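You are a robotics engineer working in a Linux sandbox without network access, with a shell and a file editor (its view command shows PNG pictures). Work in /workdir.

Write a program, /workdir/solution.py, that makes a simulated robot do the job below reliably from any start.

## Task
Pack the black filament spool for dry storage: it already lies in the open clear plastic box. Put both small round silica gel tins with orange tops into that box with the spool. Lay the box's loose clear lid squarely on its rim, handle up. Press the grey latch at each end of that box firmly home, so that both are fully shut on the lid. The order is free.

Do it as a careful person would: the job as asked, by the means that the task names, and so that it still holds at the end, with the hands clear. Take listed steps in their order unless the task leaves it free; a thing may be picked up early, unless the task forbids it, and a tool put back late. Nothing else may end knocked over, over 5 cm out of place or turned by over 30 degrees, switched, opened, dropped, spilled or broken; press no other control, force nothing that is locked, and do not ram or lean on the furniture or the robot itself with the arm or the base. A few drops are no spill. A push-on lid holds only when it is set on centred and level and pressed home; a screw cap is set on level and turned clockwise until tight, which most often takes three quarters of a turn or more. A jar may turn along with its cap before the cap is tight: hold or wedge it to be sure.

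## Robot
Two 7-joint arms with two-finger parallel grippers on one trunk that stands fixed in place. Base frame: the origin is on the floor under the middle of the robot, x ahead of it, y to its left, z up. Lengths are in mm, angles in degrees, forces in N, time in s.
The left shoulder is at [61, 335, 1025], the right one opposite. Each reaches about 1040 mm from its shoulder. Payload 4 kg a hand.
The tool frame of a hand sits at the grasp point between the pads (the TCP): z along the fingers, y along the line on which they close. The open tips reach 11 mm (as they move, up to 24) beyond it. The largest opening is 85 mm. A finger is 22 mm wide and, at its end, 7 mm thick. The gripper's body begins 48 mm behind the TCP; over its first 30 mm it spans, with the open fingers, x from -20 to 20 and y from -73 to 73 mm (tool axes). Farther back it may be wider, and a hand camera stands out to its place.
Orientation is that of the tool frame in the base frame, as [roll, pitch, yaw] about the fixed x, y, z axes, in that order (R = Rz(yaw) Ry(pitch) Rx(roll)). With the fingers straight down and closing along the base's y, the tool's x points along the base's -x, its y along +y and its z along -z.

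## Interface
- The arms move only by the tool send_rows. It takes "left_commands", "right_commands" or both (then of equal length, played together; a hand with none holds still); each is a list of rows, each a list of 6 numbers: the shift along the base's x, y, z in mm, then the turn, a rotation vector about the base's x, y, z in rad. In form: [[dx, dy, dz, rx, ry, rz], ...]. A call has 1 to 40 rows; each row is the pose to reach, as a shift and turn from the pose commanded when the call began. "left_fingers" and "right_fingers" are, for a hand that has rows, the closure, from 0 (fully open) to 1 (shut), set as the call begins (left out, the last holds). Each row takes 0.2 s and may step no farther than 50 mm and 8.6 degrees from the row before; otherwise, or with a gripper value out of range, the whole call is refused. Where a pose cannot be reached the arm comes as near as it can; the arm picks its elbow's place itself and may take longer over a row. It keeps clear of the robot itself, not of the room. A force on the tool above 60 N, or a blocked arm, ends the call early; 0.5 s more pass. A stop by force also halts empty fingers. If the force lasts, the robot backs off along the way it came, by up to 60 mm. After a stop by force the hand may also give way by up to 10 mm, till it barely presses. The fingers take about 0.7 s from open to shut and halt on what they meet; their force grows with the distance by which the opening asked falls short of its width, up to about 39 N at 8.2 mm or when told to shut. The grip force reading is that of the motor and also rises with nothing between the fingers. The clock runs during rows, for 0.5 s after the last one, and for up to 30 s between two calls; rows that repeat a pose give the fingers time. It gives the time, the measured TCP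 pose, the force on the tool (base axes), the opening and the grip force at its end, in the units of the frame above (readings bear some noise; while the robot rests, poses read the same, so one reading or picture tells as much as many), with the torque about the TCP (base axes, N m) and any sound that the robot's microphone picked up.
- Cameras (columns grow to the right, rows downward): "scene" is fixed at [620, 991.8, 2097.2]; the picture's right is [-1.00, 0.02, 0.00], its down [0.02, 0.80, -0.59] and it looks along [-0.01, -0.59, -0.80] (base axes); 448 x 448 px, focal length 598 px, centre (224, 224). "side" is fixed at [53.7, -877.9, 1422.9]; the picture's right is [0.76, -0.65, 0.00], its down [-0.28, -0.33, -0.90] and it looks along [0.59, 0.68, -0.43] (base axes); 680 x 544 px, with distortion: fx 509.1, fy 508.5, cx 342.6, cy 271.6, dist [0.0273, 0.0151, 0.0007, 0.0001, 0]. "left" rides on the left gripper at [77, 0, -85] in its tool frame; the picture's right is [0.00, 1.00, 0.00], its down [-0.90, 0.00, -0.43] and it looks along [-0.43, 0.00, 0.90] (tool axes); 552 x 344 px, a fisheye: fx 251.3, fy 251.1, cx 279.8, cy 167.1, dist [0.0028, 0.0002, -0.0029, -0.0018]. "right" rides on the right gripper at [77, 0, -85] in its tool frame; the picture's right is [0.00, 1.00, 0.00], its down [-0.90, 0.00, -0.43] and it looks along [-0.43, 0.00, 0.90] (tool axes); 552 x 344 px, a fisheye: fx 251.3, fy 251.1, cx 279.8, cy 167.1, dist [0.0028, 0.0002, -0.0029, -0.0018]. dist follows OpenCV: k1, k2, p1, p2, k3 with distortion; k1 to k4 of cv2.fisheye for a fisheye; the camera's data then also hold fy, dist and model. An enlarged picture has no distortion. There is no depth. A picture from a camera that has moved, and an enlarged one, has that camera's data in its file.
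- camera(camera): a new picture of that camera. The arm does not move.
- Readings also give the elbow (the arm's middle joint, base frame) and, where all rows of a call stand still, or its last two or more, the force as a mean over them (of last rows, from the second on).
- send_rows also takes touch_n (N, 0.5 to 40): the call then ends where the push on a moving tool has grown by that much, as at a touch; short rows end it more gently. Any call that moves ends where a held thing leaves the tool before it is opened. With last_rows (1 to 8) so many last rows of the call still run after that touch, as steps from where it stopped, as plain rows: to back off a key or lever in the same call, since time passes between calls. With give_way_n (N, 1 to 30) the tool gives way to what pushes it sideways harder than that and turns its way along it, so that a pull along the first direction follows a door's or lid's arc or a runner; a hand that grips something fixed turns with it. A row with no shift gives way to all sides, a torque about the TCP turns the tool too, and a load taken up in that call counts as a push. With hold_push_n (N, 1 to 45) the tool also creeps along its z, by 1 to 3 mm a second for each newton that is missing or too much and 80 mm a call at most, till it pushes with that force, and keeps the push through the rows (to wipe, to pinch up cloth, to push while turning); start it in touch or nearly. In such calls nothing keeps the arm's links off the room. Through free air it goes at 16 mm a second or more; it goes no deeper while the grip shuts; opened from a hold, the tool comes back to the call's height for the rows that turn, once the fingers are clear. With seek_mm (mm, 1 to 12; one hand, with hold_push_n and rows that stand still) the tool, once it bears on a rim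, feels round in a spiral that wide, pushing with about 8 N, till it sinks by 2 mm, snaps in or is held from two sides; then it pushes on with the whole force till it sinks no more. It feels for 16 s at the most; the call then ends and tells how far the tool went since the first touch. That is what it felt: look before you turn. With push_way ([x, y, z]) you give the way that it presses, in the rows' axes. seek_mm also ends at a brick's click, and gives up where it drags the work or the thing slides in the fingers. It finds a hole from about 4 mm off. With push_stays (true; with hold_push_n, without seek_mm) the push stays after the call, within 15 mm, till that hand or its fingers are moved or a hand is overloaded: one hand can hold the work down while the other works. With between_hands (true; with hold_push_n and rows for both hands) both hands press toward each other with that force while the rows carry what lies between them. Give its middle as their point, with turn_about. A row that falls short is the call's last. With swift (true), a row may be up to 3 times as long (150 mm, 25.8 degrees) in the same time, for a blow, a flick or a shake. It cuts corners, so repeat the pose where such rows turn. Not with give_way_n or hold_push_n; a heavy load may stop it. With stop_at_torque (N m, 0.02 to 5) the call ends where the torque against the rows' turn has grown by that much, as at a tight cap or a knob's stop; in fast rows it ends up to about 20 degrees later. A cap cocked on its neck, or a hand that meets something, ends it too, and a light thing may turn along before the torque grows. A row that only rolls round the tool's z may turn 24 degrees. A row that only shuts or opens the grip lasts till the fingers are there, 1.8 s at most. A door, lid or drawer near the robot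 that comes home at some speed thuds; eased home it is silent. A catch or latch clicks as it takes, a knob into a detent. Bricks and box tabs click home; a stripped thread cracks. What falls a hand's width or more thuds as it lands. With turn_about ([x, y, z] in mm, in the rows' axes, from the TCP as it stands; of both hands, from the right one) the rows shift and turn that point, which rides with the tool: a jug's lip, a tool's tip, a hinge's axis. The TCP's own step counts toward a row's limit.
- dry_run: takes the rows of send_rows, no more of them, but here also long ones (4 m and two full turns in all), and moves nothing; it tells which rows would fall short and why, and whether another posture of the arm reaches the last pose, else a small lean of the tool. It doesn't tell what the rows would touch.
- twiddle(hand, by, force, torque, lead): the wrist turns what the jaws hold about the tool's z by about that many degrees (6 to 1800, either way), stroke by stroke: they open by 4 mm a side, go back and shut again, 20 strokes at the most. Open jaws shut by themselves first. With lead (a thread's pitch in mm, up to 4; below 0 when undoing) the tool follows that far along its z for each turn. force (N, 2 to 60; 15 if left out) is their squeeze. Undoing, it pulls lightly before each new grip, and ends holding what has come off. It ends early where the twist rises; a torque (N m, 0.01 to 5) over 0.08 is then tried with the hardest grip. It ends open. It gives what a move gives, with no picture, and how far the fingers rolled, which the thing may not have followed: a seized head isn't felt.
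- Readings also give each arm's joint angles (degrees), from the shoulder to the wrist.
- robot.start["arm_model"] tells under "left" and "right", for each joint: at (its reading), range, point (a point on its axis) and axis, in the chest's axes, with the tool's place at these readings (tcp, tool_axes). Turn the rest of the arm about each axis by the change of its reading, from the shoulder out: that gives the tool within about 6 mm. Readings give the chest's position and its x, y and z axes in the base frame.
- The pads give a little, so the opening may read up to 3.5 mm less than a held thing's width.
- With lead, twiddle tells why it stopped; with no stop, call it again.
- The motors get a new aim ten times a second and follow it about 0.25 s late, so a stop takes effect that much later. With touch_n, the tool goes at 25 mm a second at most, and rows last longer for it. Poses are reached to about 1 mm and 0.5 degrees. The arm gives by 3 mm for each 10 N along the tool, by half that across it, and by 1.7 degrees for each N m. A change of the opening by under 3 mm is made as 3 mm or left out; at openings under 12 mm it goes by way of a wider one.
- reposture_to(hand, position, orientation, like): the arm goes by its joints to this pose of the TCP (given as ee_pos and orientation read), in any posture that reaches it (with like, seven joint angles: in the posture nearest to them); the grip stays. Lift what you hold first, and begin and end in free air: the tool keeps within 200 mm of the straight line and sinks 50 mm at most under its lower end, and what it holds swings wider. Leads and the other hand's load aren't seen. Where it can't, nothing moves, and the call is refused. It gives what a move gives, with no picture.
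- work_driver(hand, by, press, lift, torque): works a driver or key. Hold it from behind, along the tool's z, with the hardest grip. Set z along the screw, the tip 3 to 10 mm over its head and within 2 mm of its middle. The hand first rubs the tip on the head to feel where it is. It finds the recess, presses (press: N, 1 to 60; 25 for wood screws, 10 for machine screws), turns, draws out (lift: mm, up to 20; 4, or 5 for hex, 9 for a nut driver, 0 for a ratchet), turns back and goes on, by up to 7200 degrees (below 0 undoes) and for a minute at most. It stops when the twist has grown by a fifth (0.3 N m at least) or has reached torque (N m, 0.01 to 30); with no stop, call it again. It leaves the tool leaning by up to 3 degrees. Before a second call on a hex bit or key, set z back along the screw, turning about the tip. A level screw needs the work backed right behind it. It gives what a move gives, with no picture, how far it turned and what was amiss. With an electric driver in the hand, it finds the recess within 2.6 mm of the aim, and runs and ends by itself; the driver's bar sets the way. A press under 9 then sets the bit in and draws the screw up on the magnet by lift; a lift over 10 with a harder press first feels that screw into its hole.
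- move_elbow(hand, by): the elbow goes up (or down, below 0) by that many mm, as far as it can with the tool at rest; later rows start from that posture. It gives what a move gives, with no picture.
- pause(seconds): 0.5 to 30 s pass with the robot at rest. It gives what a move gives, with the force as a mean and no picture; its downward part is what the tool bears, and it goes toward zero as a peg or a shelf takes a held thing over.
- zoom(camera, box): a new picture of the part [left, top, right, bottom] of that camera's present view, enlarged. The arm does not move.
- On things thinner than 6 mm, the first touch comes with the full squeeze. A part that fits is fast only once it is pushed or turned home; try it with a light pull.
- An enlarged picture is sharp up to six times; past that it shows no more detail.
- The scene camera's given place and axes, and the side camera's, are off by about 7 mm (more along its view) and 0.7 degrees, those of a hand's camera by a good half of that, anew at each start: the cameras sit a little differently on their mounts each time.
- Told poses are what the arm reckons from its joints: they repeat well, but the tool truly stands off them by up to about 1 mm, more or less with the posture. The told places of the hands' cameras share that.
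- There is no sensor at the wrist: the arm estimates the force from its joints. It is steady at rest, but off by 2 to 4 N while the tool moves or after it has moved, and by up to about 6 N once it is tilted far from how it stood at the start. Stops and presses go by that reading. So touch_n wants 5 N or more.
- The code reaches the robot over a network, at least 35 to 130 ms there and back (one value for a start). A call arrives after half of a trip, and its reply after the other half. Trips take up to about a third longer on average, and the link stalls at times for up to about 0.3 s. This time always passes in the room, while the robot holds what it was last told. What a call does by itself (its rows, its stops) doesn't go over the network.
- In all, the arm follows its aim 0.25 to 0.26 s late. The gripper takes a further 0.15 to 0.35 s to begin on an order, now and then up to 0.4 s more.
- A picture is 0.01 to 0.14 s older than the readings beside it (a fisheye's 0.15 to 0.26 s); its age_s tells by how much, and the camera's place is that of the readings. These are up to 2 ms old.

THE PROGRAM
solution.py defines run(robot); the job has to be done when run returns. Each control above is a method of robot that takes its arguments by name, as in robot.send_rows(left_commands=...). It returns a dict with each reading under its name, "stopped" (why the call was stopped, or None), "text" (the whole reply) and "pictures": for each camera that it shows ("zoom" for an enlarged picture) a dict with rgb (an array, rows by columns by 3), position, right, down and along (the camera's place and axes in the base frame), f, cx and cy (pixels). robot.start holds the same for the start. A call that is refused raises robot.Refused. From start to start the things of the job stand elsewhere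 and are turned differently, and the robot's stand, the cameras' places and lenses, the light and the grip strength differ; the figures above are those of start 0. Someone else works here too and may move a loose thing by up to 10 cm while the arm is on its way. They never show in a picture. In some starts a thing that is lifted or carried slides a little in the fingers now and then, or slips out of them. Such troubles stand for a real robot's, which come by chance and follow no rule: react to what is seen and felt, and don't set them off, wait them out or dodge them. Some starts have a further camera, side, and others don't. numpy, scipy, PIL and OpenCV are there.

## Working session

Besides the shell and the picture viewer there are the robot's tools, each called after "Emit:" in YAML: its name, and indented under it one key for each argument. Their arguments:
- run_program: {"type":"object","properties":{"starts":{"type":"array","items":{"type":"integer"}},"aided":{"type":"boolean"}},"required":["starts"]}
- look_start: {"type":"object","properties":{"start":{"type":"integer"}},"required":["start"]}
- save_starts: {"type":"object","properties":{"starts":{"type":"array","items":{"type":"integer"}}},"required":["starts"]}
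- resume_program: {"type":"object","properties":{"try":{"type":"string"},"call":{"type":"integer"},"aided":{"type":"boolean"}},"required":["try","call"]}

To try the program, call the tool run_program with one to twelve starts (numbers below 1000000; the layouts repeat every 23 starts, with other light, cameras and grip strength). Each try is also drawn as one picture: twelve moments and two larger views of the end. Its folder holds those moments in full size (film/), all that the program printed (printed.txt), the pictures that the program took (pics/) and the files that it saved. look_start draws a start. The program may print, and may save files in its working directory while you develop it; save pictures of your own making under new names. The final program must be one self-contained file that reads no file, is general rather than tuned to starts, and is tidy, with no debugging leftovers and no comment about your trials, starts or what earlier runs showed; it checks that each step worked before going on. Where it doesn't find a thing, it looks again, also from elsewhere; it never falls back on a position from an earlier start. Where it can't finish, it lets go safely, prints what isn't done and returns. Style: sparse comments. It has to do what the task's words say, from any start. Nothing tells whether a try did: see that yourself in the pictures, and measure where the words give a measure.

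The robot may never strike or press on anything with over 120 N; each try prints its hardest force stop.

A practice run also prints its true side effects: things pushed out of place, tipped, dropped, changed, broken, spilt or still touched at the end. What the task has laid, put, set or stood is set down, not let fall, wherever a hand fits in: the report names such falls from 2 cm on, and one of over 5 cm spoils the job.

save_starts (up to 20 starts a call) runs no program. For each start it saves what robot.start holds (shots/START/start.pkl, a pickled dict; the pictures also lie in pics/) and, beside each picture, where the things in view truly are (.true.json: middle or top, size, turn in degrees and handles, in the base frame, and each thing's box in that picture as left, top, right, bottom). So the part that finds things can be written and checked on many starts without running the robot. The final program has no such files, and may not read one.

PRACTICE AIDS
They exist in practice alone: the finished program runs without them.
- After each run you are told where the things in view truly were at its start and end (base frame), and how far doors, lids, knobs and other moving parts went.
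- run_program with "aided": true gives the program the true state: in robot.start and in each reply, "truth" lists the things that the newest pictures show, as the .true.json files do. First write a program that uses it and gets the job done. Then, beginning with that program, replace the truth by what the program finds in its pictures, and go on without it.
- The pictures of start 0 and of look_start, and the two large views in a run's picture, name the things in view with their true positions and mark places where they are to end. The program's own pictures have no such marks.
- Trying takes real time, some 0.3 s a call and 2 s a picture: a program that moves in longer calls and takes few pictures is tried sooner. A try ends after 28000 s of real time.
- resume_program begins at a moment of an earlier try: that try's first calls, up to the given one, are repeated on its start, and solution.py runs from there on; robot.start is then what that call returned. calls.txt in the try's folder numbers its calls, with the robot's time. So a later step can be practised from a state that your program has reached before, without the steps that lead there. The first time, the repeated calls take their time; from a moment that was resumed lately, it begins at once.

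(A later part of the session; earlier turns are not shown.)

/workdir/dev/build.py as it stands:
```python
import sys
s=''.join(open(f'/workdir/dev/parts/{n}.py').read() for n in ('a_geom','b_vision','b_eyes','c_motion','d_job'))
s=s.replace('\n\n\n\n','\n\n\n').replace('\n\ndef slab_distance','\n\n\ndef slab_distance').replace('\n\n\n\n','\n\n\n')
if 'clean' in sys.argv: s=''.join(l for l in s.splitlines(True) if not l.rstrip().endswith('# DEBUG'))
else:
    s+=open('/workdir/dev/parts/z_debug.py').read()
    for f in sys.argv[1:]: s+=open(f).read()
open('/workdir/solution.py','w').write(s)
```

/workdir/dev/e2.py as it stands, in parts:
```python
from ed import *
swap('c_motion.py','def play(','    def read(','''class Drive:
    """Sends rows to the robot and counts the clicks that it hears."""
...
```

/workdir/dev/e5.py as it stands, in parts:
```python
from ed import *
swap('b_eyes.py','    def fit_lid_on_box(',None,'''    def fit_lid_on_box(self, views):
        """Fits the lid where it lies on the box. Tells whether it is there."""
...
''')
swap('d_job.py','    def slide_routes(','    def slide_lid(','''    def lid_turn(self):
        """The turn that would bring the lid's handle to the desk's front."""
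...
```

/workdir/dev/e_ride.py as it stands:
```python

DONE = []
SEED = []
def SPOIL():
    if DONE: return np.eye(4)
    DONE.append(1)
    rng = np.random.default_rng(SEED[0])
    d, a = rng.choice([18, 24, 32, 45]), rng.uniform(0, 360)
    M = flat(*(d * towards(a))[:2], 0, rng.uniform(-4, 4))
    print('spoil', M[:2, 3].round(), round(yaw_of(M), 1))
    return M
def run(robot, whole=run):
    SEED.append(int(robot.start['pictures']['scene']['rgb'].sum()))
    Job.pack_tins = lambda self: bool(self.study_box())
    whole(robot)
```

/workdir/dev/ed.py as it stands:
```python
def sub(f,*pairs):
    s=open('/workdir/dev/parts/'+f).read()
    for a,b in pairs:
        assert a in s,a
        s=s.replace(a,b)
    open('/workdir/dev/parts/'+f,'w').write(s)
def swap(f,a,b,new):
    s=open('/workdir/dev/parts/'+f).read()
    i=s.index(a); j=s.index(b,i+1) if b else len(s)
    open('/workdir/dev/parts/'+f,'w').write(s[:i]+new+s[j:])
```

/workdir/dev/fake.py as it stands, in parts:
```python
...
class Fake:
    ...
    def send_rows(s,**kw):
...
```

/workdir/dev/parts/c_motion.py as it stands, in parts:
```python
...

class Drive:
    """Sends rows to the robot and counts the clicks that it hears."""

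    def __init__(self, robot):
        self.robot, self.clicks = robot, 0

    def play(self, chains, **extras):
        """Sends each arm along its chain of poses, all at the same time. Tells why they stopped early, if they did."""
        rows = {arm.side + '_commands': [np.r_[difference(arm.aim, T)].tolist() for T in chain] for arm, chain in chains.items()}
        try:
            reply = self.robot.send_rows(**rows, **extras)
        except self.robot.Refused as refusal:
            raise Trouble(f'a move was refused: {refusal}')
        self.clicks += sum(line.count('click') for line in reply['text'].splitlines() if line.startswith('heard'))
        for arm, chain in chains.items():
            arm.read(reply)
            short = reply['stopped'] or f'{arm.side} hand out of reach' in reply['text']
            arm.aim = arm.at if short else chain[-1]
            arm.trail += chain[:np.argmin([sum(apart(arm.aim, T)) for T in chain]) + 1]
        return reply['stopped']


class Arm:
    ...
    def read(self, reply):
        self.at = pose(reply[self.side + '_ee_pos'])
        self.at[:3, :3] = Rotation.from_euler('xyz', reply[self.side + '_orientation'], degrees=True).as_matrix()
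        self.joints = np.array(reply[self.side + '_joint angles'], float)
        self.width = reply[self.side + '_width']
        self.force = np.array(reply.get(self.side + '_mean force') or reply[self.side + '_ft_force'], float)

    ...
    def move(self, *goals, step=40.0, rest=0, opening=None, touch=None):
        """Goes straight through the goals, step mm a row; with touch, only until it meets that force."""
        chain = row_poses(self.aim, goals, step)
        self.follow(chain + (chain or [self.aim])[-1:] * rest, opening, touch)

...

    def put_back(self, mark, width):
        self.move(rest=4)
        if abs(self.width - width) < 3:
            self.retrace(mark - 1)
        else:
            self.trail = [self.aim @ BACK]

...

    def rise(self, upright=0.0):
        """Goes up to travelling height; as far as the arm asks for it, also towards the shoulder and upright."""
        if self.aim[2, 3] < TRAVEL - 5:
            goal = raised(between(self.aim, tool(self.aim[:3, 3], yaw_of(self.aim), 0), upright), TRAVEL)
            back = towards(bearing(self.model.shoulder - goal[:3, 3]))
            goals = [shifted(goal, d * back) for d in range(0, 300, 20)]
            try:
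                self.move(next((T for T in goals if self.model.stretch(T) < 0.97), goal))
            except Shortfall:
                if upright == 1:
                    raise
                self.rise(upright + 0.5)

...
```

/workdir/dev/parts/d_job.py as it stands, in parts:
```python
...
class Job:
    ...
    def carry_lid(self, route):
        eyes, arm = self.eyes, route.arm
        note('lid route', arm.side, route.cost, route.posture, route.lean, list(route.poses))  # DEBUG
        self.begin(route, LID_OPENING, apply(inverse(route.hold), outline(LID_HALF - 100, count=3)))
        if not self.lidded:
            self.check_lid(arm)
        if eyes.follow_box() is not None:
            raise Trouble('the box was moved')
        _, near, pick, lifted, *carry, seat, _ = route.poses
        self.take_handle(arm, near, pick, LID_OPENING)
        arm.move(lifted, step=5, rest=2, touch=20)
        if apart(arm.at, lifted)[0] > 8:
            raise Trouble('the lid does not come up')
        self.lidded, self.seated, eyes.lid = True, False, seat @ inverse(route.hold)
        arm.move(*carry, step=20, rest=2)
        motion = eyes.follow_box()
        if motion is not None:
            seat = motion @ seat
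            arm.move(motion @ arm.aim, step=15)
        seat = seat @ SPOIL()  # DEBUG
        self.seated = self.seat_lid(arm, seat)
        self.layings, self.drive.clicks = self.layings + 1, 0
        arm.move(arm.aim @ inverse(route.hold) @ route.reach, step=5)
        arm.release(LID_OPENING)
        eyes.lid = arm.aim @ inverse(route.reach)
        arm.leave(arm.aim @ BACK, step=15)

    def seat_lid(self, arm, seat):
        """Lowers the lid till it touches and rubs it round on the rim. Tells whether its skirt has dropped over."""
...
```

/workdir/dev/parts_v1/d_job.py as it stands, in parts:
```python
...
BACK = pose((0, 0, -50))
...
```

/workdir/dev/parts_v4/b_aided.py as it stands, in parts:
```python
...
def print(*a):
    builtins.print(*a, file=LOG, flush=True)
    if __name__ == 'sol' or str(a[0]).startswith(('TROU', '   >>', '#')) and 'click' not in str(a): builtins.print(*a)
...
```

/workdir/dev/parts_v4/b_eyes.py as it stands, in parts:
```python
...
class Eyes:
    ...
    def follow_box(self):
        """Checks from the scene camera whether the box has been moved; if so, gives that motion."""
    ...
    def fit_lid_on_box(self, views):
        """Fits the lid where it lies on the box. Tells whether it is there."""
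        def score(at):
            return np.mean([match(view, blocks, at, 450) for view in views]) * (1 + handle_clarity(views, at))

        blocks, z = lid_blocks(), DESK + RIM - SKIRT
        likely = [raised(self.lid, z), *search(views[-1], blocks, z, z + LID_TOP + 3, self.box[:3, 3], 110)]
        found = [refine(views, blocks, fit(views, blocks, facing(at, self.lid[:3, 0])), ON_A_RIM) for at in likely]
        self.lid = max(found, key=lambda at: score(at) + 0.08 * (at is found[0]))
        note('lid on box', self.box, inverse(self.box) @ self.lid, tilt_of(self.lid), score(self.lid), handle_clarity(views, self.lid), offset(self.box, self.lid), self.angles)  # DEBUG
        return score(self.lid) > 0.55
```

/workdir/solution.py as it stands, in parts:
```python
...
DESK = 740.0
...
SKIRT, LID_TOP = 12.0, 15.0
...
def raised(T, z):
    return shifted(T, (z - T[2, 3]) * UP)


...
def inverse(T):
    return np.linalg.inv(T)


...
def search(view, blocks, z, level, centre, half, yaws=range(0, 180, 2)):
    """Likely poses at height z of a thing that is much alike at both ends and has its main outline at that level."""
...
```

Emit:
run_program:
  starts: [1,4,7,11,16,20]
  aided: true

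```text
start 1: the program ran to its end; ended at 218 s after 88 calls; force stops 0; side effects: none; picture: runs/043_start1/film.png
truly, at the start (base frame, mm): silica gel tin middle [530.0, 450.0, 751.0], turned -90.0 degrees; low storage box top [750.0, 100.0, 744.0], turned 0.0 degrees; silica gel tin middle [538.0, 295.0, 751.0], turned -108.0 degrees; low storage box lid middle [715.0, -397.0, 765.0], turned -87.0 degrees; low storage box rim top [750.0, 100.0, 980.0], turned 0.0 degrees; low storage box front latch middle [750.0, -182.0, 950.0], turned to 70.0 degrees (shut 0.0, open 70.0); low storage box back latch middle [750.0, 382.0, 950.0], turned to 70.0 degrees (shut 0.0, open 70.0)
truly, at the end (base frame, mm): silica gel tin middle [530.0, 450.0, 751.0], turned -90.0 degrees; low storage box top [746.0, 99.0, 744.0], turned 0.0 degrees; silica gel tin middle [538.0, 295.0, 751.0], turned -108.0 degrees; low storage box lid middle [745.0, 97.0, 993.0], turned 0.0 degrees; low storage box rim top [746.0, 99.0, 980.0], turned 0.0 degrees; low storage box front latch middle [744.0, -154.0, 972.0], turned to 0.0 degrees (shut 0.0, open 70.0); low storage box back latch middle [747.0, 352.0, 972.0], turned to 0.0 degrees (shut 0.0, open 70.0); shaft coupler middle [1016.0, -464.0, 949.0], turned -90.0 degrees; mouse middle [730.0, 625.0, 761.0], turned -65.0 degrees; shaft coupler middle [1019.0, -498.0, 949.0], turned -107.0 degrees; mouse mat middle [775.0, 585.0, 741.0], turned -87.0 degrees; bed spring middle [1014.0, -461.0, 884.0], turned -97.0 degrees; bed spring middle [1013.0, -487.0, 884.0], turned -87.0 degrees; orange organiser top row left drawer middle [1054.0, -498.0, 948.0], slid to 0.0 (shut 0.0, open 80.0); bed spring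 middle [1013.0, -514.0, 884.0], turned -87.0 degrees; filament spool middle [755.0, -9.0, 775.0], turned 0.0 degrees
truly, parts that move: low storage box front latch turns from 0 (shut) to 70 (open) degrees: 70 at the start, -0 to 70 on the way, 0 at the end; low storage box back latch turns from 0 (shut) to 70 (open) degrees: 70 at the start, -0 to 70 on the way, 0 at the end; orange organiser top row left drawer slides from 0 (shut) to 80 (open) mm: 0 at the start, 0 to 0 on the way, 0 at the end; middle desk unit top drawer slides from 0 (shut) to 400 (open) mm: 0 at the start, 0 to 0 on the way, 0 at the end; middle desk unit fourth drawer slides from 0 (shut) to 400 (open) mm: 0 at the start, 0 to 0 on the way, 0 at the end; left desk unit top drawer slides from 0 (shut) to 400 (open) mm: 0 at the start, 0 to 0 on the way, 0 at the end; middle desk unit middle drawer slides from 0 (shut) to 400 (open) mm: 0 at the start, 0 to 0 on the way, 0 at the end; portal printer power switch slides from 0 (shut) to 14 (open) mm: 0 at the start, 0 to 0 on the way, 0 at the end
91 spoil [ 11. -30.] 3.5

start 4: the program ran to its end; ended at 279 s after 112 calls; force stops 1, the hardest at 66 N; side effects: box low lid on the floor; box low lid was dropped, not set down; low storage box lid was let fall 47 cm into its place; picture: runs/043_start4/film.png
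truly, at the start (base frame, mm): silica gel tin middle [92.0, 658.0, 751.0], turned -45.0 degrees; low storage box top [495.0, 566.0, 744.0], turned 45.0 degrees; silica gel tin middle [195.0, 559.0, 751.0], turned -41.0 degrees; low storage box lid middle [834.0, 198.0, 765.0], turned -45.0 degrees; low storage box rim top [495.0, 566.0, 980.0], turned 45.0 degrees; low storage box front latch middle [695.0, 366.0, 950.0], turned to 70.0 degrees (shut 0.0, open 70.0); low storage box back latch middle [295.0, 765.0, 950.0], turned to 70.0 degrees (shut 0.0, open 70.0)
truly, at the end (base frame, mm): silica gel tin middle [92.0, 658.0, 751.0], turned -45.0 degrees; low storage box top [496.0, 564.0, 744.0], turned 45.0 degrees; silica gel tin middle [195.0, 559.0, 751.0], turned -41.0 degrees; low storage box lid middle [680.0, -102.0, 246.0], turned -52.0 degrees; low storage box rim top [496.0, 564.0, 980.0], turned 45.0 degrees; low storage box front latch middle [697.0, 366.0, 950.0], turned to 70.0 degrees (shut 0.0, open 70.0); low storage box back latch middle [295.0, 763.0, 950.0], turned to 70.0 degrees (shut 0.0, open 70.0); low storage box middle [496.0, 564.0, 860.0], turned 45.0 degrees; portal printer power switch middle [1035.0, -179.0, 794.0], slid to 0.0 (shut 0.0, open 14.0); filament spool middle [580.0, 496.0, 775.0], turned 45.0 degrees; car outline ornament middle [795.0, 711.0, 779.0], turned -45.0 degrees; portal printer print head middle [1188.0, -57.0, 1013.0], slid to -110.0 (shut -135.0, open 135.0)
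truly, parts that move: low storage box front latch turns from 0 (shut) to 70 (open) degrees: 70 at the start, 70 to 70 on the way, 70 at the end; low storage box back latch turns from 0 (shut) to 70 (open) degrees: 70 at the start, 70 to 70 on the way, 70 at the end; middle desk unit top drawer slides from 0 (shut) to 400 (open) mm: 0 at the start, 0 to 0 on the way, 0 at the end; middle desk unit fourth drawer slides from 0 (shut) to 400 (open) mm: 0 at the start, 0 to 0 on the way, 0 at the end; left desk unit top drawer slides from 0 (shut) to 400 (open) mm: 0 at the start, 0 to 0 on the way, 0 at the end; middle desk unit middle drawer slides from 0 (shut) to 400 (open) mm: 0 at the start, 0 to 0 on the way, 0 at the end; portal printer power switch slides from 0 (shut) to 14 (open) mm: 0 at the start, 0 to 0 on the way, 0 at the end; left desk unit fourth drawer slides from 0 (shut) to 400 (open) mm: 0 at the start, 0 to 0 on the way, 0 at the end
66 spoil [ 2. 45.] -3.3
70 The left arm fell short of its goal.
71 While backing off, the left arm fell short of its goal.
74 While backing off, the left arm fell short of its goal.
88 While backing off, the left arm stopped: stopped in row 21 (left hand): the force on the tool passed its limit at 66 N (the readin
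99 The lid is not on the box.
150 The left arm fell short of its goal.
211 The lid was not found.
278 The lid was not found.
279 Not done: the lid does not lie squarely on the box, and the latches are not both shut.

start 7: the program ran to its end; ended at 247 s after 100 calls; force stops 0; side effects: none; picture: runs/043_start7/film.png
truly, at the start (base frame, mm): silica gel tin middle [530.0, 450.0, 751.0], turned -90.0 degrees; low storage box top [750.0, 100.0, 744.0], turned 0.0 degrees; silica gel tin middle [532.0, 327.0, 751.0], turned -26.0 degrees; low storage box lid middle [730.0, -400.0, 765.0], turned -90.0 degrees; low storage box rim top [750.0, 100.0, 980.0], turned 0.0 degrees; low storage box front latch middle [750.0, -182.0, 950.0], turned to 70.0 degrees (shut 0.0, open 70.0); low storage box back latch middle [750.0, 382.0, 950.0], turned to 70.0 degrees (shut 0.0, open 70.0)
truly, at the end (base frame, mm): silica gel tin middle [530.0, 450.0, 751.0], turned -90.0 degrees; low storage box top [750.0, 100.0, 744.0], turned 0.0 degrees; silica gel tin middle [532.0, 327.0, 751.0], turned -26.0 degrees; low storage box lid middle [718.0, 133.0, 1004.0], turned 3.0 degrees; low storage box rim top [750.0, 100.0, 980.0], turned 0.0 degrees; low storage box front latch middle [750.0, -182.0, 950.0], turned to 70.0 degrees (shut 0.0, open 70.0); low storage box back latch middle [750.0, 382.0, 950.0], turned to 70.0 degrees (shut 0.0, open 70.0); low storage box middle [750.0, 100.0, 860.0], turned 0.0 degrees; portal printer print head middle [799.0, -830.0, 1013.0], slid to -110.0 (shut -135.0, open 135.0); portal printer power switch middle [605.0, -808.0, 794.0], slid to 0.0 (shut 0.0, open 14.0); filament spool middle [760.0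, -8.0, 775.0], turned 0.0 degrees; portal printer gantry middle [818.0, -957.0, 1010.0], slid to 65.0 (shut 0.0, open 250.0); build plate middle [802.0, -940.0, 891.0], turned -90.0 degrees
truly, parts that move: low storage box front latch turns from 0 (shut) to 70 (open) degrees: 70 at the start, 70 to 70 on the way, 70 at the end; low storage box back latch turns from 0 (shut) to 70 (open) degrees: 70 at the start, 70 to 70 on the way, 70 at the end; orange organiser top row left drawer slides from 0 (shut) to 80 (open) mm: 0 at the start, 0 to 0 on the way, 0 at the end; middle desk unit top drawer slides from 0 (shut) to 400 (open) mm: 0 at the start, 0 to 0 on the way, 0 at the end; middle desk unit fourth drawer slides from 0 (shut) to 400 (open) mm: 0 at the start, 0 to 0 on the way, 0 at the end; left desk unit top drawer slides from 0 (shut) to 400 (open) mm: 0 at the start, 0 to 0 on the way, 0 at the end; middle desk unit middle drawer slides from 0 (shut) to 400 (open) mm: 0 at the start, 0 to 0 on the way, 0 at the end; left desk unit fourth drawer slides from 0 (shut) to 400 (open) mm: 0 at the start, 0 to 0 on the way, 0 at the end
96 spoil [-33. -31.] -2.8
136 The lid is not on the box.
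191 The lid was not found.
245 The lid was not found.
247 Not done: the latches are not both shut.

start 11: the program ran to its end; ended at 234 s after 98 calls; force stops 0; side effects: none; picture: runs/043_start11/film.png
truly, at the start (base frame, mm): silica gel tin middle [226.0, 539.0, 751.0], turned 50.0 degrees; low storage box top [495.0, 566.0, 744.0], turned 45.0 degrees; silica gel tin middle [141.0, 608.0, 751.0], turned -45.0 degrees; low storage box lid middle [834.0, 198.0, 765.0], turned -45.0 degrees; low storage box rim top [495.0, 566.0, 980.0], turned 45.0 degrees; low storage box front latch middle [695.0, 366.0, 950.0], turned to 70.0 degrees (shut 0.0, open 70.0); low storage box back latch middle [295.0, 765.0, 950.0], turned to 70.0 degrees (shut 0.0, open 70.0); low storage box middle [495.0, 566.0, 860.0], turned 45.0 degrees
truly, at the end (base frame, mm): silica gel tin middle [226.0, 539.0, 751.0], turned 50.0 degrees; low storage box top [491.0, 569.0, 744.0], turned 45.0 degrees; silica gel tin middle [141.0, 608.0, 751.0], turned -45.0 degrees; low storage box lid middle [493.0, 569.0, 993.0], turned 45.0 degrees; low storage box rim top [491.0, 569.0, 980.0], turned 45.0 degrees; low storage box front latch middle [670.0, 390.0, 972.0], turned to 0.0 degrees (shut 0.0, open 70.0); low storage box back latch middle [312.0, 748.0, 972.0], turned to 0.0 degrees (shut 0.0, open 70.0); mouse middle [110.0, 923.0, 761.0], turned -20.0 degrees; mouse mat middle [170.0, 926.0, 741.0], turned -42.0 degrees; shaft coupler middle [1082.0, 355.0, 949.0], turned -45.0 degrees; filament spool middle [574.0, 500.0, 775.0], turned 45.0 degrees; shaft coupler middle [1108.0, 334.0, 949.0], turned -62.0 degrees; bed spring middle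 [1078.0, 355.0, 884.0], turned -52.0 degrees
truly, parts that move: low storage box front latch turns from 0 (shut) to 70 (open) degrees: 70 at the start, -0 to 70 on the way, 0 at the end; low storage box back latch turns from 0 (shut) to 70 (open) degrees: 70 at the start, -0 to 70 on the way, 0 at the end; middle desk unit top drawer slides from 0 (shut) to 400 (open) mm: 0 at the start, 0 to 0 on the way, 0 at the end; middle desk unit fourth drawer slides from 0 (shut) to 400 (open) mm: 0 at the start, 0 to 0 on the way, 0 at the end; left desk unit top drawer slides from 0 (shut) to 400 (open) mm: 0 at the start, 0 to 0 on the way, 0 at the end; middle desk unit middle drawer slides from 0 (shut) to 400 (open) mm: 0 at the start, 0 to 0 on the way, 0 at the end; left desk unit fourth drawer slides from 0 (shut) to 400 (open) mm: 0 at the start, 0 to 0 on the way, 0 at the end; portal printer power switch slides from 0 (shut) to 14 (open) mm: 0 at the start, 0 to 0 on the way, 0 at the end
66 spoil [-35.  29.] -3.7
71 Something is in the way of the lid.
106 The lid is not on the box.

start 16: the program ran to its end; ended at 228 s after 91 calls; force stops 0; side effects: none; picture: runs/043_start16/film.png
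truly, at the start (base frame, mm): silica gel tin middle [530.0, 450.0, 751.0], turned -90.0 degrees; low storage box top [750.0, 100.0, 744.0], turned 0.0 degrees; silica gel tin middle [537.0, 287.0, 751.0], turned 86.0 degrees; low storage box lid middle [730.0, -400.0, 765.0], turned -90.0 degrees; low storage box rim top [750.0, 100.0, 980.0], turned 0.0 degrees; low storage box front latch middle [750.0, -182.0, 950.0], turned to 70.0 degrees (shut 0.0, open 70.0); low storage box back latch middle [750.0, 382.0, 950.0], turned to 70.0 degrees (shut 0.0, open 70.0)
truly, at the end (base frame, mm): silica gel tin middle [530.0, 450.0, 751.0], turned -90.0 degrees; low storage box top [748.0, 99.0, 744.0], turned 0.0 degrees; silica gel tin middle [537.0, 287.0, 751.0], turned 86.0 degrees; low storage box lid middle [747.0, 97.0, 993.0], turned 0.0 degrees; low storage box rim top [748.0, 99.0, 980.0], turned 0.0 degrees; low storage box front latch middle [748.0, -154.0, 972.0], turned to 0.0 degrees (shut 0.0, open 70.0); low storage box back latch middle [749.0, 352.0, 972.0], turned to 0.0 degrees (shut 0.0, open 70.0); shaft coupler middle [1016.0, -464.0, 949.0], turned -90.0 degrees; mouse middle [730.0, 625.0, 761.0], turned -65.0 degrees; mouse mat middle [775.0, 585.0, 741.0], turned -87.0 degrees; shaft coupler middle [1019.0, -498.0, 949.0], turned -107.0 degrees; bed spring middle [1014.0, -461.0, 884.0], turned -97.0 degrees; filament spool middle [758.0, -9.0, 775.0], turned 0.0 degrees; bed spring middle [1013.0, -487.0, 884.0], turned -87.0 degrees; orange organiser top row left drawer middle [1054.0, -498.0, 948.0], slid to 0.0 (shut 0.0, open 80.0); bed spring middle [1013.0, -514.0, 884.0], turned -87.0 degrees
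truly, parts that move: low storage box front latch turns from 0 (shut) to 70 (open) degrees: 70 at the start, -0 to 70 on the way, 0 at the end; low storage box back latch turns from 0 (shut) to 70 (open) degrees: 70 at the start, -0 to 70 on the way, 0 at the end; orange organiser top row left drawer slides from 0 (shut) to 80 (open) mm: 0 at the start, 0 to 0 on the way, 0 at the end; middle desk unit top drawer slides from 0 (shut) to 400 (open) mm: 0 at the start, 0 to 0 on the way, 0 at the end; middle desk unit fourth drawer slides from 0 (shut) to 400 (open) mm: 0 at the start, 0 to 0 on the way, 0 at the end; left desk unit top drawer slides from 0 (shut) to 400 (open) mm: 0 at the start, 0 to 0 on the way, 0 at the end; middle desk unit middle drawer slides from 0 (shut) to 400 (open) mm: 0 at the start, 0 to 0 on the way, 0 at the end; portal printer power switch slides from 0 (shut) to 14 (open) mm: 0 at the start, 0 to 0 on the way, 0 at the end
93 spoil [-21. -40.] -2.7

start 20: the program ran to its end; ended at 277 s after 102 calls; force stops 0; side effects: none; picture: runs/043_start20/film.png
truly, at the start (base frame, mm): silica gel tin middle [532.0, 259.0, 751.0], turned 96.0 degrees; low storage box top [750.0, 100.0, 744.0], turned 0.0 degrees; silica gel tin middle [530.0, 380.0, 751.0], turned -90.0 degrees; low storage box lid middle [730.0, -400.0, 765.0], turned -90.0 degrees; low storage box rim top [750.0, 100.0, 980.0], turned 0.0 degrees; low storage box front latch middle [750.0, -182.0, 950.0], turned to 70.0 degrees (shut 0.0, open 70.0); low storage box back latch middle [750.0, 382.0, 950.0], turned to 70.0 degrees (shut 0.0, open 70.0)
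truly, at the end (base frame, mm): silica gel tin middle [532.0, 259.0, 751.0], turned 96.0 degrees; low storage box top [754.0, 99.0, 744.0], turned 0.0 degrees; silica gel tin middle [530.0, 380.0, 751.0], turned -90.0 degrees; low storage box lid middle [754.0, 101.0, 993.0], turned 0.0 degrees; low storage box rim top [754.0, 99.0, 980.0], turned 0.0 degrees; low storage box front latch middle [756.0, -154.0, 972.0], turned to 0.0 degrees (shut 0.0, open 70.0); low storage box back latch middle [752.0, 352.0, 972.0], turned to 0.0 degrees (shut 0.0, open 70.0); shaft coupler middle [1017.0, -464.0, 949.0], turned -90.0 degrees; shaft coupler middle [1019.0, -498.0, 949.0], turned -107.0 degrees; mouse middle [730.0, 625.0, 761.0], turned -65.0 degrees; mouse mat middle [775.0, 585.0, 741.0], turned -87.0 degrees; bed spring middle [1014.0, -461.0, 884.0], turned -97.0 degrees; bed spring middle [1013.0, -487.0, 884.0], turned -87.0 degrees; orange organiser top row left drawer middle [1054.0, -498.0, 948.0], slid to 0.0 (shut 0.0, open 80.0); bed spring middle [1013.0, -514.0, 884.0], turned -87.0 degrees; brass nozzle middle [1012.0, -565.0, 943.0], turned -82.0 degrees
truly, parts that move: low storage box front latch turns from 0 (shut) to 70 (open) degrees: 70 at the start, -0 to 70 on the way, 0 at the end; low storage box back latch turns from 0 (shut) to 70 (open) degrees: 70 at the start, -0 to 70 on the way, 0 at the end; orange organiser top row left drawer slides from 0 (shut) to 80 (open) mm: 0 at the start, 0 to 0 on the way, 0 at the end; middle desk unit top drawer slides from 0 (shut) to 400 (open) mm: 0 at the start, 0 to 0 on the way, 0 at the end; middle desk unit fourth drawer slides from 0 (shut) to 400 (open) mm: 0 at the start, 0 to 0 on the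 way, 0 at the end; left desk unit top drawer slides from 0 (shut) to 400 (open) mm: 0 at the start, 0 to 0 on the way, 0 at the end; middle desk unit middle drawer slides from 0 (shut) to 400 (open) mm: 0 at the start, 0 to 0 on the way, 0 at the end; portal printer power switch slides from 0 (shut) to 14 (open) mm: 0 at the start, 0 to 0 on the way, 0 at the end
90 spoil [13. 12.] -0.3
95 Something is in the way of the lid.
131 The lid is not on the box.
```

```bash
cd /workdir/dev; for s in 4 7; do echo == $s; grep -v "look#\| view \|lid seen\|box seen" ../runs/043_start$s/log.txt | cut -c1-420; done; for s in 1 11 16 20; do echo == $s; grep "touched\|seat\|lid on box\|PRINT" ../runs/043_start$s/log.txt | cut -c1-150; done
```

```text
== 4
   17 box fit left <495.5 563.6 740.0 |44.9> [0.79 0.71 0.74] [0.74 0.56 0.72] {-1: 70, 1: 70}
   17 park right [<404.3 -333.3 1190.0 |60.0> 616 [8.7 1.00 18.5 80 -9.7 95 69]]
   36 lid fit <835.6 196.3 740.0 |-45.0> [0.56 0.57] 0.73 0.09
   36 lid route left 14.5 None [30 -1 0] [<700.9 130.9 1090.0 |-70.5> <700.9 130.9 811.3 |-70.5> <743.9 138.5 786.9 |-70.5> <726.0 120.7 808.5 |-71.5> <705.3 85.9 808.5 |-71.5> <705.3 85.9 1081.5 |-71.5> <552.4 245.2 1081.5 |-26.5> <553.4 471.6 1081.5 |18.4> <553.4 471.6 1014.5 |18.4> <560.7 428.8 1039.3 |19.4>]
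   42 follow 0.73 0.73 1.51
   52 grasp 9.6 <743.6 138.4 786.0 |-70.7> [-0.97 1.59 -1.00]
   66 follow 0.54 0.54 0.79
   66 PRINT spoil [2.00 45.0] -3.3
   70 PRINT The left arm fell short of its goal.
   71 PRINT While backing off, the left arm fell short of its goal.
   74 PRINT While backing off, the left arm fell short of its goal.
   88   >> call 32 [] stopped in row 21 (left hand): the force on the tool passed its limit at 66 N (t
   88 PRINT While backing off, the left arm stopped: stopped in row 21 (left hand): the force on the tool passed its limit at 66 N (the readings are from after the stop); the commanded pose is now the measured one.
   90   >> call 33 ['heard: thud'] None
   99 lid on box <495.5 563.6 740.0 |44.9> <-13.2 18.5 242.1 |-0.1> 0.75 0.45 0.25 23.1 {-1: 70, 1: 70}
   99 PRINT The lid is not on the box.
  102 box fit left <496.2 562.8 740.0 |45.4> [0.74] [0.69] {-1: 70, 1: 70}
  135 box fit right <495.8 565.8 740.0 |45.1> [0.66 0.36] [0.66 0.67] {-1: 70, 1: 70}
  150 PRINT The left arm fell short of its goal.
  155 box fit left <497.0 562.9 740.0 |45.2> [0.80] [0.77] {-1: 70, 1: 70}
  188 box fit right <495.7 565.7 740.0 |45.1> [0.66 0.39] [0.68 0.69] {-1: 70, 1: 70}
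  211 PRINT The lid was not found.
  218 box fit left <497.9 564.3 740.0 |45.3> [0.78] [0.75] {-1: 70, 1: 70}
  251 box fit right <495.5 565.6 740.0 |45.1> [0.68 0.35] [0.67 0.66] {-1: 70, 1: 70}
  278 lid fit <619.3 766.3 740.0 |45.0> [0.31 0.20] 0.04 0.02
  278 PRINT The lid was not found.
  279 PRINT Not done: the lid does not lie squarely on the box, and the latches are not both shut.
  279 cpu 54
== 7
   17 park right [<402.7 -334.5 1190.0 |60.0> 312 None]
   27 box fit left <749.7 97.7 740.0 |0.0> [0.76 0.73 0.69] [0.73 0.70 0.72] {-1: 70, 1: 70}
   27 park left [<400.6 335.3 1190.0 |0.0> 389 None]
   39 park left [<321.0 553.8 1190.0 |60.0> 322 None]
   52 box fit right <748.8 101.9 740.0 |0.0> [0.68 0.62 0.79] [0.76 0.61 0.86] {-1: 70, 1: 70}
   60 lid fit <729.1 -398.5 740.0 |-90.0> [0.62 0.63] 0.75 0.06
   60 lid route right 49.2 [24.8 12.1 1.35 116 -98 -48.4 -8.2] [30 -1 0] [<587.6 -349.5 1090.0 |-115.5> <587.6 -349.5 811.3 |-115.5> <623.3 -374.5 786.9 |-115.5> <598.1 -374.5 808.5 |-116.5> <560.5 -384.6 808.5 |-116.5> <560.5 -384.6 1081.5 |-116.5> <548.3 -230.3 1081.5 |-71.5> <724.9 -4.1 1081.5 |-26.5> <724.9 -4.1 1014.5 |-26.5> <699.9 -39.6 1039.3 |-25.5>]
   70 follow 0.79 0.79 2.38
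   81 grasp 9.5 <623.4 -374.7 786.9 |-115.6> [0.10 1.30 -1.41]
   96 follow 0.52 0.52 2.04
   96 PRINT spoil [-33.0 -31.0] -2.80
  102 touched [-0.19 0.11 -1.90] [2.71 3.9 -4.3]
  110 seat 8 [0.11 -0.69 -5.6] 9.5
  118 park right [<502.7 -334.5 1190.0 |0.0> 370 [-34.4 16.1 -49.1 67 14.3 92 -10.8]]
  136 lid on box <748.8 101.9 740.0 |0.0> <-21.3 41.7 224.5 |3.5> 2.57 0.26 0.21 63 {-1: 70, 1: 70}
  136 PRINT The lid is not on the box.
  140 box fit left <750.3 98.2 740.0 |0.1> [0.53] [0.55] {-1: 70, 1: 70}
  148 park left [<500.6 335.3 1190.0 |0.0> 526 None]
  191 PRINT The lid was not found.
  196 box fit left <750.0 98.3 740.0 |0.1> [0.52] [0.54] {-1: 70, 1: 70}
  245 PRINT The lid was not found.
  247 PRINT Not done: the latches are not both shut.
  247 cpu 42.2
== 1
   91 PRINT spoil [11.0 -30.0] 3.5
   96 touched [0.16 -0.28 -2.22] [1.30 -1.72 -3.8]
  105 seat 8 [-0.04 0.12 -16.5] 10.1
  124 lid on box <749.4 102.0 740.0 |-0.1> <25.2 5.3 230.2 |-5.5> 2.53 0.55 0.55 54 {-1: 70, 1: 70}
  150 touched [0.27 -0.24 11.4] [2.50 -3.4 -2.70]
  158 seat 8 [0.67 -2.84 -0.51] 10.1
  173 lid on box <749.4 102.0 740.0 |-0.1> <-5.2 -4.9 229.2 |-0.4> 0.45 0.95 0.61 9.2 {-1: 70, 1: 70}
== 11
   66 PRINT spoil [-35.0 29.0] -3.7
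   71 touched [6.1 -2.52 39.5] [-1.50 -2.80 2.40]
   71 PRINT Something is in the way of the lid.
  106 lid on box <492.1 567.1 740.0 |45.0> <-16.0 19.3 240.0 |-0.6> 0.47 0.46 0.26 28.3 {-1: 70, 1: 70}
  106 PRINT The lid is not on the box.
  160 touched [0.81 -0.33 14.1] [-1.10 -2.00 1.10]
  168 seat 8 [0.91 -0.93 1.60] 9.9
  182 lid on box <493.0 567.8 740.0 |44.9> <-0.0 5.9 223.3 |0.0> 0.44 0.85 0.41 6.0 {-1: 70, 1: 70}
== 16
   93 PRINT spoil [-21.0 -40.0] -2.70
   99 touched [0.21 -0.38 -2.12] [-0.72 0.17 -3.2]
  108 seat 8 [0.21 -1.08 -15.8] 10.0
  132 lid on box <749.3 101.1 740.0 |-0.1> <-19.5 33.0 240.9 |3.3> 2.25 0.79 0.60 54 {-1: 70, 1: 70}
  158 touched [0.43 -0.15 -0.61] [-0.25 0.53 -1.16]
  166 seat 8 [-0.37 -0.55 -1.01] 9.6
  182 lid on box <749.3 101.1 740.0 |-0.1> <-0.9 -4.4 228.2 |-0.1> 1.05 0.91 0.56 5.1 {-1: 70, 1: 70}
== 20
   90 PRINT spoil [13.0 12.0] -0.30
   95 touched [-0.24 -0.07 19.1] [-1.10 0.50 1.20]
   95 PRINT Something is in the way of the lid.
  131 lid on box <748.4 101.5 740.0 |0.1> <4.2 4.4 216.6 |-0.2> 0.74 0.45 0.13 6.9 {-1: 70, 1: 70}
  131 PRINT The lid is not on the box.
  196 touched [-0.73 0.31 11.7] [1.30 0.50 -0.70]
  205 seat 8 [0.27 -1.89 -0.10] 9.6
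  228 lid on box <752.2 102.4 740.0 |-0.2> <0.4 -0.5 224.4 |1.0> 0.58 0.90 0.62 5.8 {-1: 70, 1: 70}
```

View /workdir/runs/043_start4/film.png

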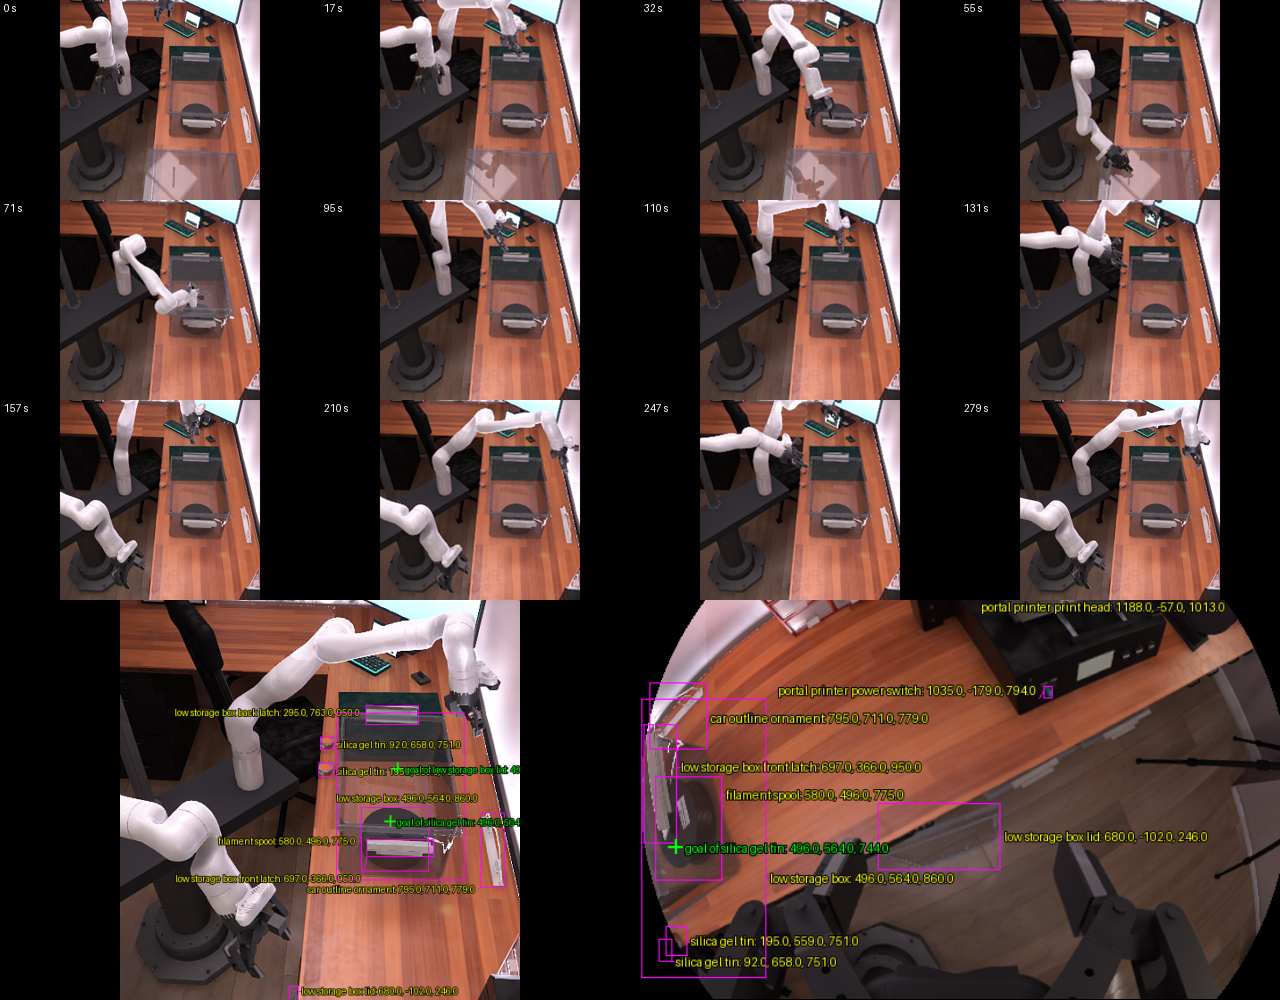

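```bash
cd /workdir/dev; sed -n 22,36p ../runs/043_start4/calls.txt; cat > e_at.py <<'E'

def run(robot):
    np.set_printoptions(suppress=True, precision=0, legacy='1.25')
    r = robot.start
    def odd(r): return [l for l in r['text'].split('\n') if not l.startswith(('left_', 'right_', 'chest', 't:', 'left j', 'right j'))]
    builtins.print(r['t'], r['left_ee_pos'], r['left_joint angles'], r['left_elbow'], r['stopped'], odd(r))
    r = robot.send_rows(left_commands=[[0, 0, 0, 0, 0, 0]] * 3)
    builtins.print(r['left_ee_pos'], r['stopped'], odd(r))
    r = robot.send_rows(left_commands=[[0, 0, 10, 0, 0, 0]] * 3)
    builtins.print(r['left_ee_pos'], r['stopped'], odd(r))
E
python3 build.py e_at.py
```

```text
22 49.6 s send_rows
23 52.0 s send_rows
24 54.6 s send_rows
25 63.2 s send_rows
26 65.8 s send_rows
27 65.9 s camera
28 69.8 s send_rows
29 71.2 s send_rows
30 74.3 s send_rows
31 82.9 s send_rows
32 87.6 s send_rows
33 90.0 s send_rows
34 95.2 s send_rows
35 95.3 s camera
36 98.8 s send_rows
```

Emit:
resume_program:
  try: "043_start4"
  call: 28

```text
start 4: the program ran to its end; ended at 72 s after 2 calls; force stops 0; side effects: box low lid is still touched; picture: runs/044_start4/film.png
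truly, at the start (base frame, mm): silica gel tin middle [92.0, 658.0, 751.0], turned -45.0 degrees; low storage box top [495.0, 566.0, 744.0], turned 45.0 degrees; silica gel tin middle [195.0, 559.0, 751.0], turned -41.0 degrees; low storage box lid middle [834.0, 198.0, 765.0], turned -45.0 degrees; low storage box rim top [495.0, 566.0, 980.0], turned 45.0 degrees; low storage box front latch middle [695.0, 366.0, 950.0], turned to 70.0 degrees (shut 0.0, open 70.0); low storage box back latch middle [295.0, 765.0, 950.0], turned to 70.0 degrees (shut 0.0, open 70.0)
truly, at the end (base frame, mm): silica gel tin middle [92.0, 658.0, 751.0], turned -45.0 degrees; low storage box top [495.0, 566.0, 744.0], turned 45.0 degrees; silica gel tin middle [195.0, 559.0, 751.0], turned -41.0 degrees; low storage box lid middle [507.0, 552.0, 1005.0], turned 46.0 degrees; low storage box rim top [495.0, 566.0, 980.0], turned 45.0 degrees; low storage box front latch middle [695.0, 366.0, 950.0], turned to 70.0 degrees (shut 0.0, open 70.0); low storage box back latch middle [296.0, 765.0, 950.0], turned to 70.0 degrees (shut 0.0, open 70.0); low storage box middle [495.0, 566.0, 860.0], turned 45.0 degrees; filament spool middle [579.0, 496.0, 775.0], turned 45.0 degrees; left desk unit top drawer middle [586.0, 444.0, 627.0], slid to 0.0 (shut 0.0, open 400.0); car outline ornament middle [795.0, 711.0, 779.0], turned -45.0 degrees
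truly, parts that move: low storage box front latch turns from 0 (shut) to 70 (open) degrees: 70 at the start, 70 to 70 on the way, 70 at the end; low storage box back latch turns from 0 (shut) to 70 (open) degrees: 70 at the start, 70 to 70 on the way, 70 at the end; middle desk unit top drawer slides from 0 (shut) to 400 (open) mm: 0 at the start, 0 to 0 on the way, 0 at the end; middle desk unit fourth drawer slides from 0 (shut) to 400 (open) mm: 0 at the start, 0 to 0 on the way, 0 at the end; left desk unit top drawer slides from 0 (shut) to 400 (open) mm: 0 at the start, 0 to 0 on the way, 0 at the end; middle desk unit middle drawer slides from 0 (shut) to 400 (open) mm: 0 at the start, 0 to 0 on the way, 0 at the end; portal printer power switch slides from 0 (shut) to 14 (open) mm: 0 at the start, 0 to 0 on the way, 0 at the end; left desk unit fourth drawer slides from 0 (shut) to 400 (open) mm: 0 at the start, 0 to 0 on the way, 0 at the end
69.8 [566.3, 461.9, 1025.1] [20.0, 46.4, 12.1, 73.1, 48.3, 91.8, -52.8] [349.1, 230.1, 1313.9] None []
[566.5, 461.9, 1025.1] None []
[566.8, 461.9, 1025.1] None []
```

```bash
cd /workdir/dev; python3 - <<'E'
from ed import *
swap('c_motion.py',"    def put_back(self, mark, width):","    def rise(self, upright=0.0):",'''    def holds(self, width):
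        return tried(self.drive.play, {self: [self.aim] * 4}) and abs(self.width - width) < 3

    def withdraw(self):
        """Puts back what the hand holds, or else lowers it; lets go and leaves. Tells whether a thing was put back."""
        returned = False
        if self.load:
            mark, width, opening = self.load
            returned = self.holds(width) and tried(self.retrace, mark - 1)
            if not returned and self.holds(width):
                tried(self.move, raised(self.aim, DESK), step=5, touch=8)
            tried(self.move, rest=6, opening=opening)
            if not returned:
                self.trail = [self.aim @ BACK]
        tried(self.retrace, 0)
        tried(self.rise)
        self.trail, self.load = [], None
        return returned

''')
sub('c_motion.py',("class Drive:",'''def tried(move, *arguments, **options):
    """Makes one move of a retreat and tells whether it worked."""
    try:
        move(*arguments, **options)
    except Trouble as trouble:
        print(f'While backing off, {trouble}.')
        return False
    return True


class Drive:'''))
sub('d_job.py',("""        self.lidded, self.seated, eyes.lid = True, False, seat @ inverse(route.hold)
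        arm.move(*carry, step=20, rest=2)
        motion = eyes.follow_box()
        if motion is not None:
            seat = motion @ seat
            arm.move(motion @ arm.aim, step=15)
        seat = seat @ SPOIL()  # DEBUG
        self.seated = self.seat_lid(arm, seat)
""","""        before = self.lidded, eyes.lid
        self.lidded, self.seated, eyes.lid = True, False, seat @ inverse(route.hold)
        try:
            arm.move(*carry, step=20, rest=2)
            motion = eyes.follow_box()
            if motion is not None:
                seat = motion @ seat
                arm.move(motion @ arm.aim, step=15)
            seat = eyes.box @ SPOIL() @ inverse(eyes.box) @ seat  # DEBUG
            self.seated = self.seat_lid(arm, seat)
        except Trouble:
            if arm.withdraw():
                self.lidded, eyes.lid = before
            raise
"""))
sub('b_eyes.py',("likely = [raised(self.lid, z), *search(","likely = [raised(self.lid, z), raised(self.lid, z + SKIRT), *search("),
("score(at) + 0.08 * (at is found[0]))","score(at) + 0.08 * (at is found[0] or at is found[1]))"))
E
python3 build.py e_ride.py; python3 -c "import ast;ast.parse(open('/workdir/solution.py').read())"; grep -n "likely = \[raised" -A4 parts/b_eyes.py
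```

```text
156:        likely = [raised(self.lid, z), raised(self.lid, z + SKIRT), *search(views[-1], blocks, z, z + LID_TOP + 3, self.box[:3, 3], 110)]
157-        found = [refine(views, blocks, fit(views, blocks, facing(at, self.lid[:3, 0])), ON_A_RIM) for at in likely]
158-        self.lid = max(found, key=lambda at: score(at) + 0.08 * (at is found[0] or at is found[1]))
159-        note('lid on box', self.box, inverse(self.box) @ self.lid, tilt_of(self.lid), score(self.lid), handle_clarity(views, self.lid), offset(self.box, self.lid), self.angles)  # DEBUG
160-        return score(self.lid) > 0.55
```

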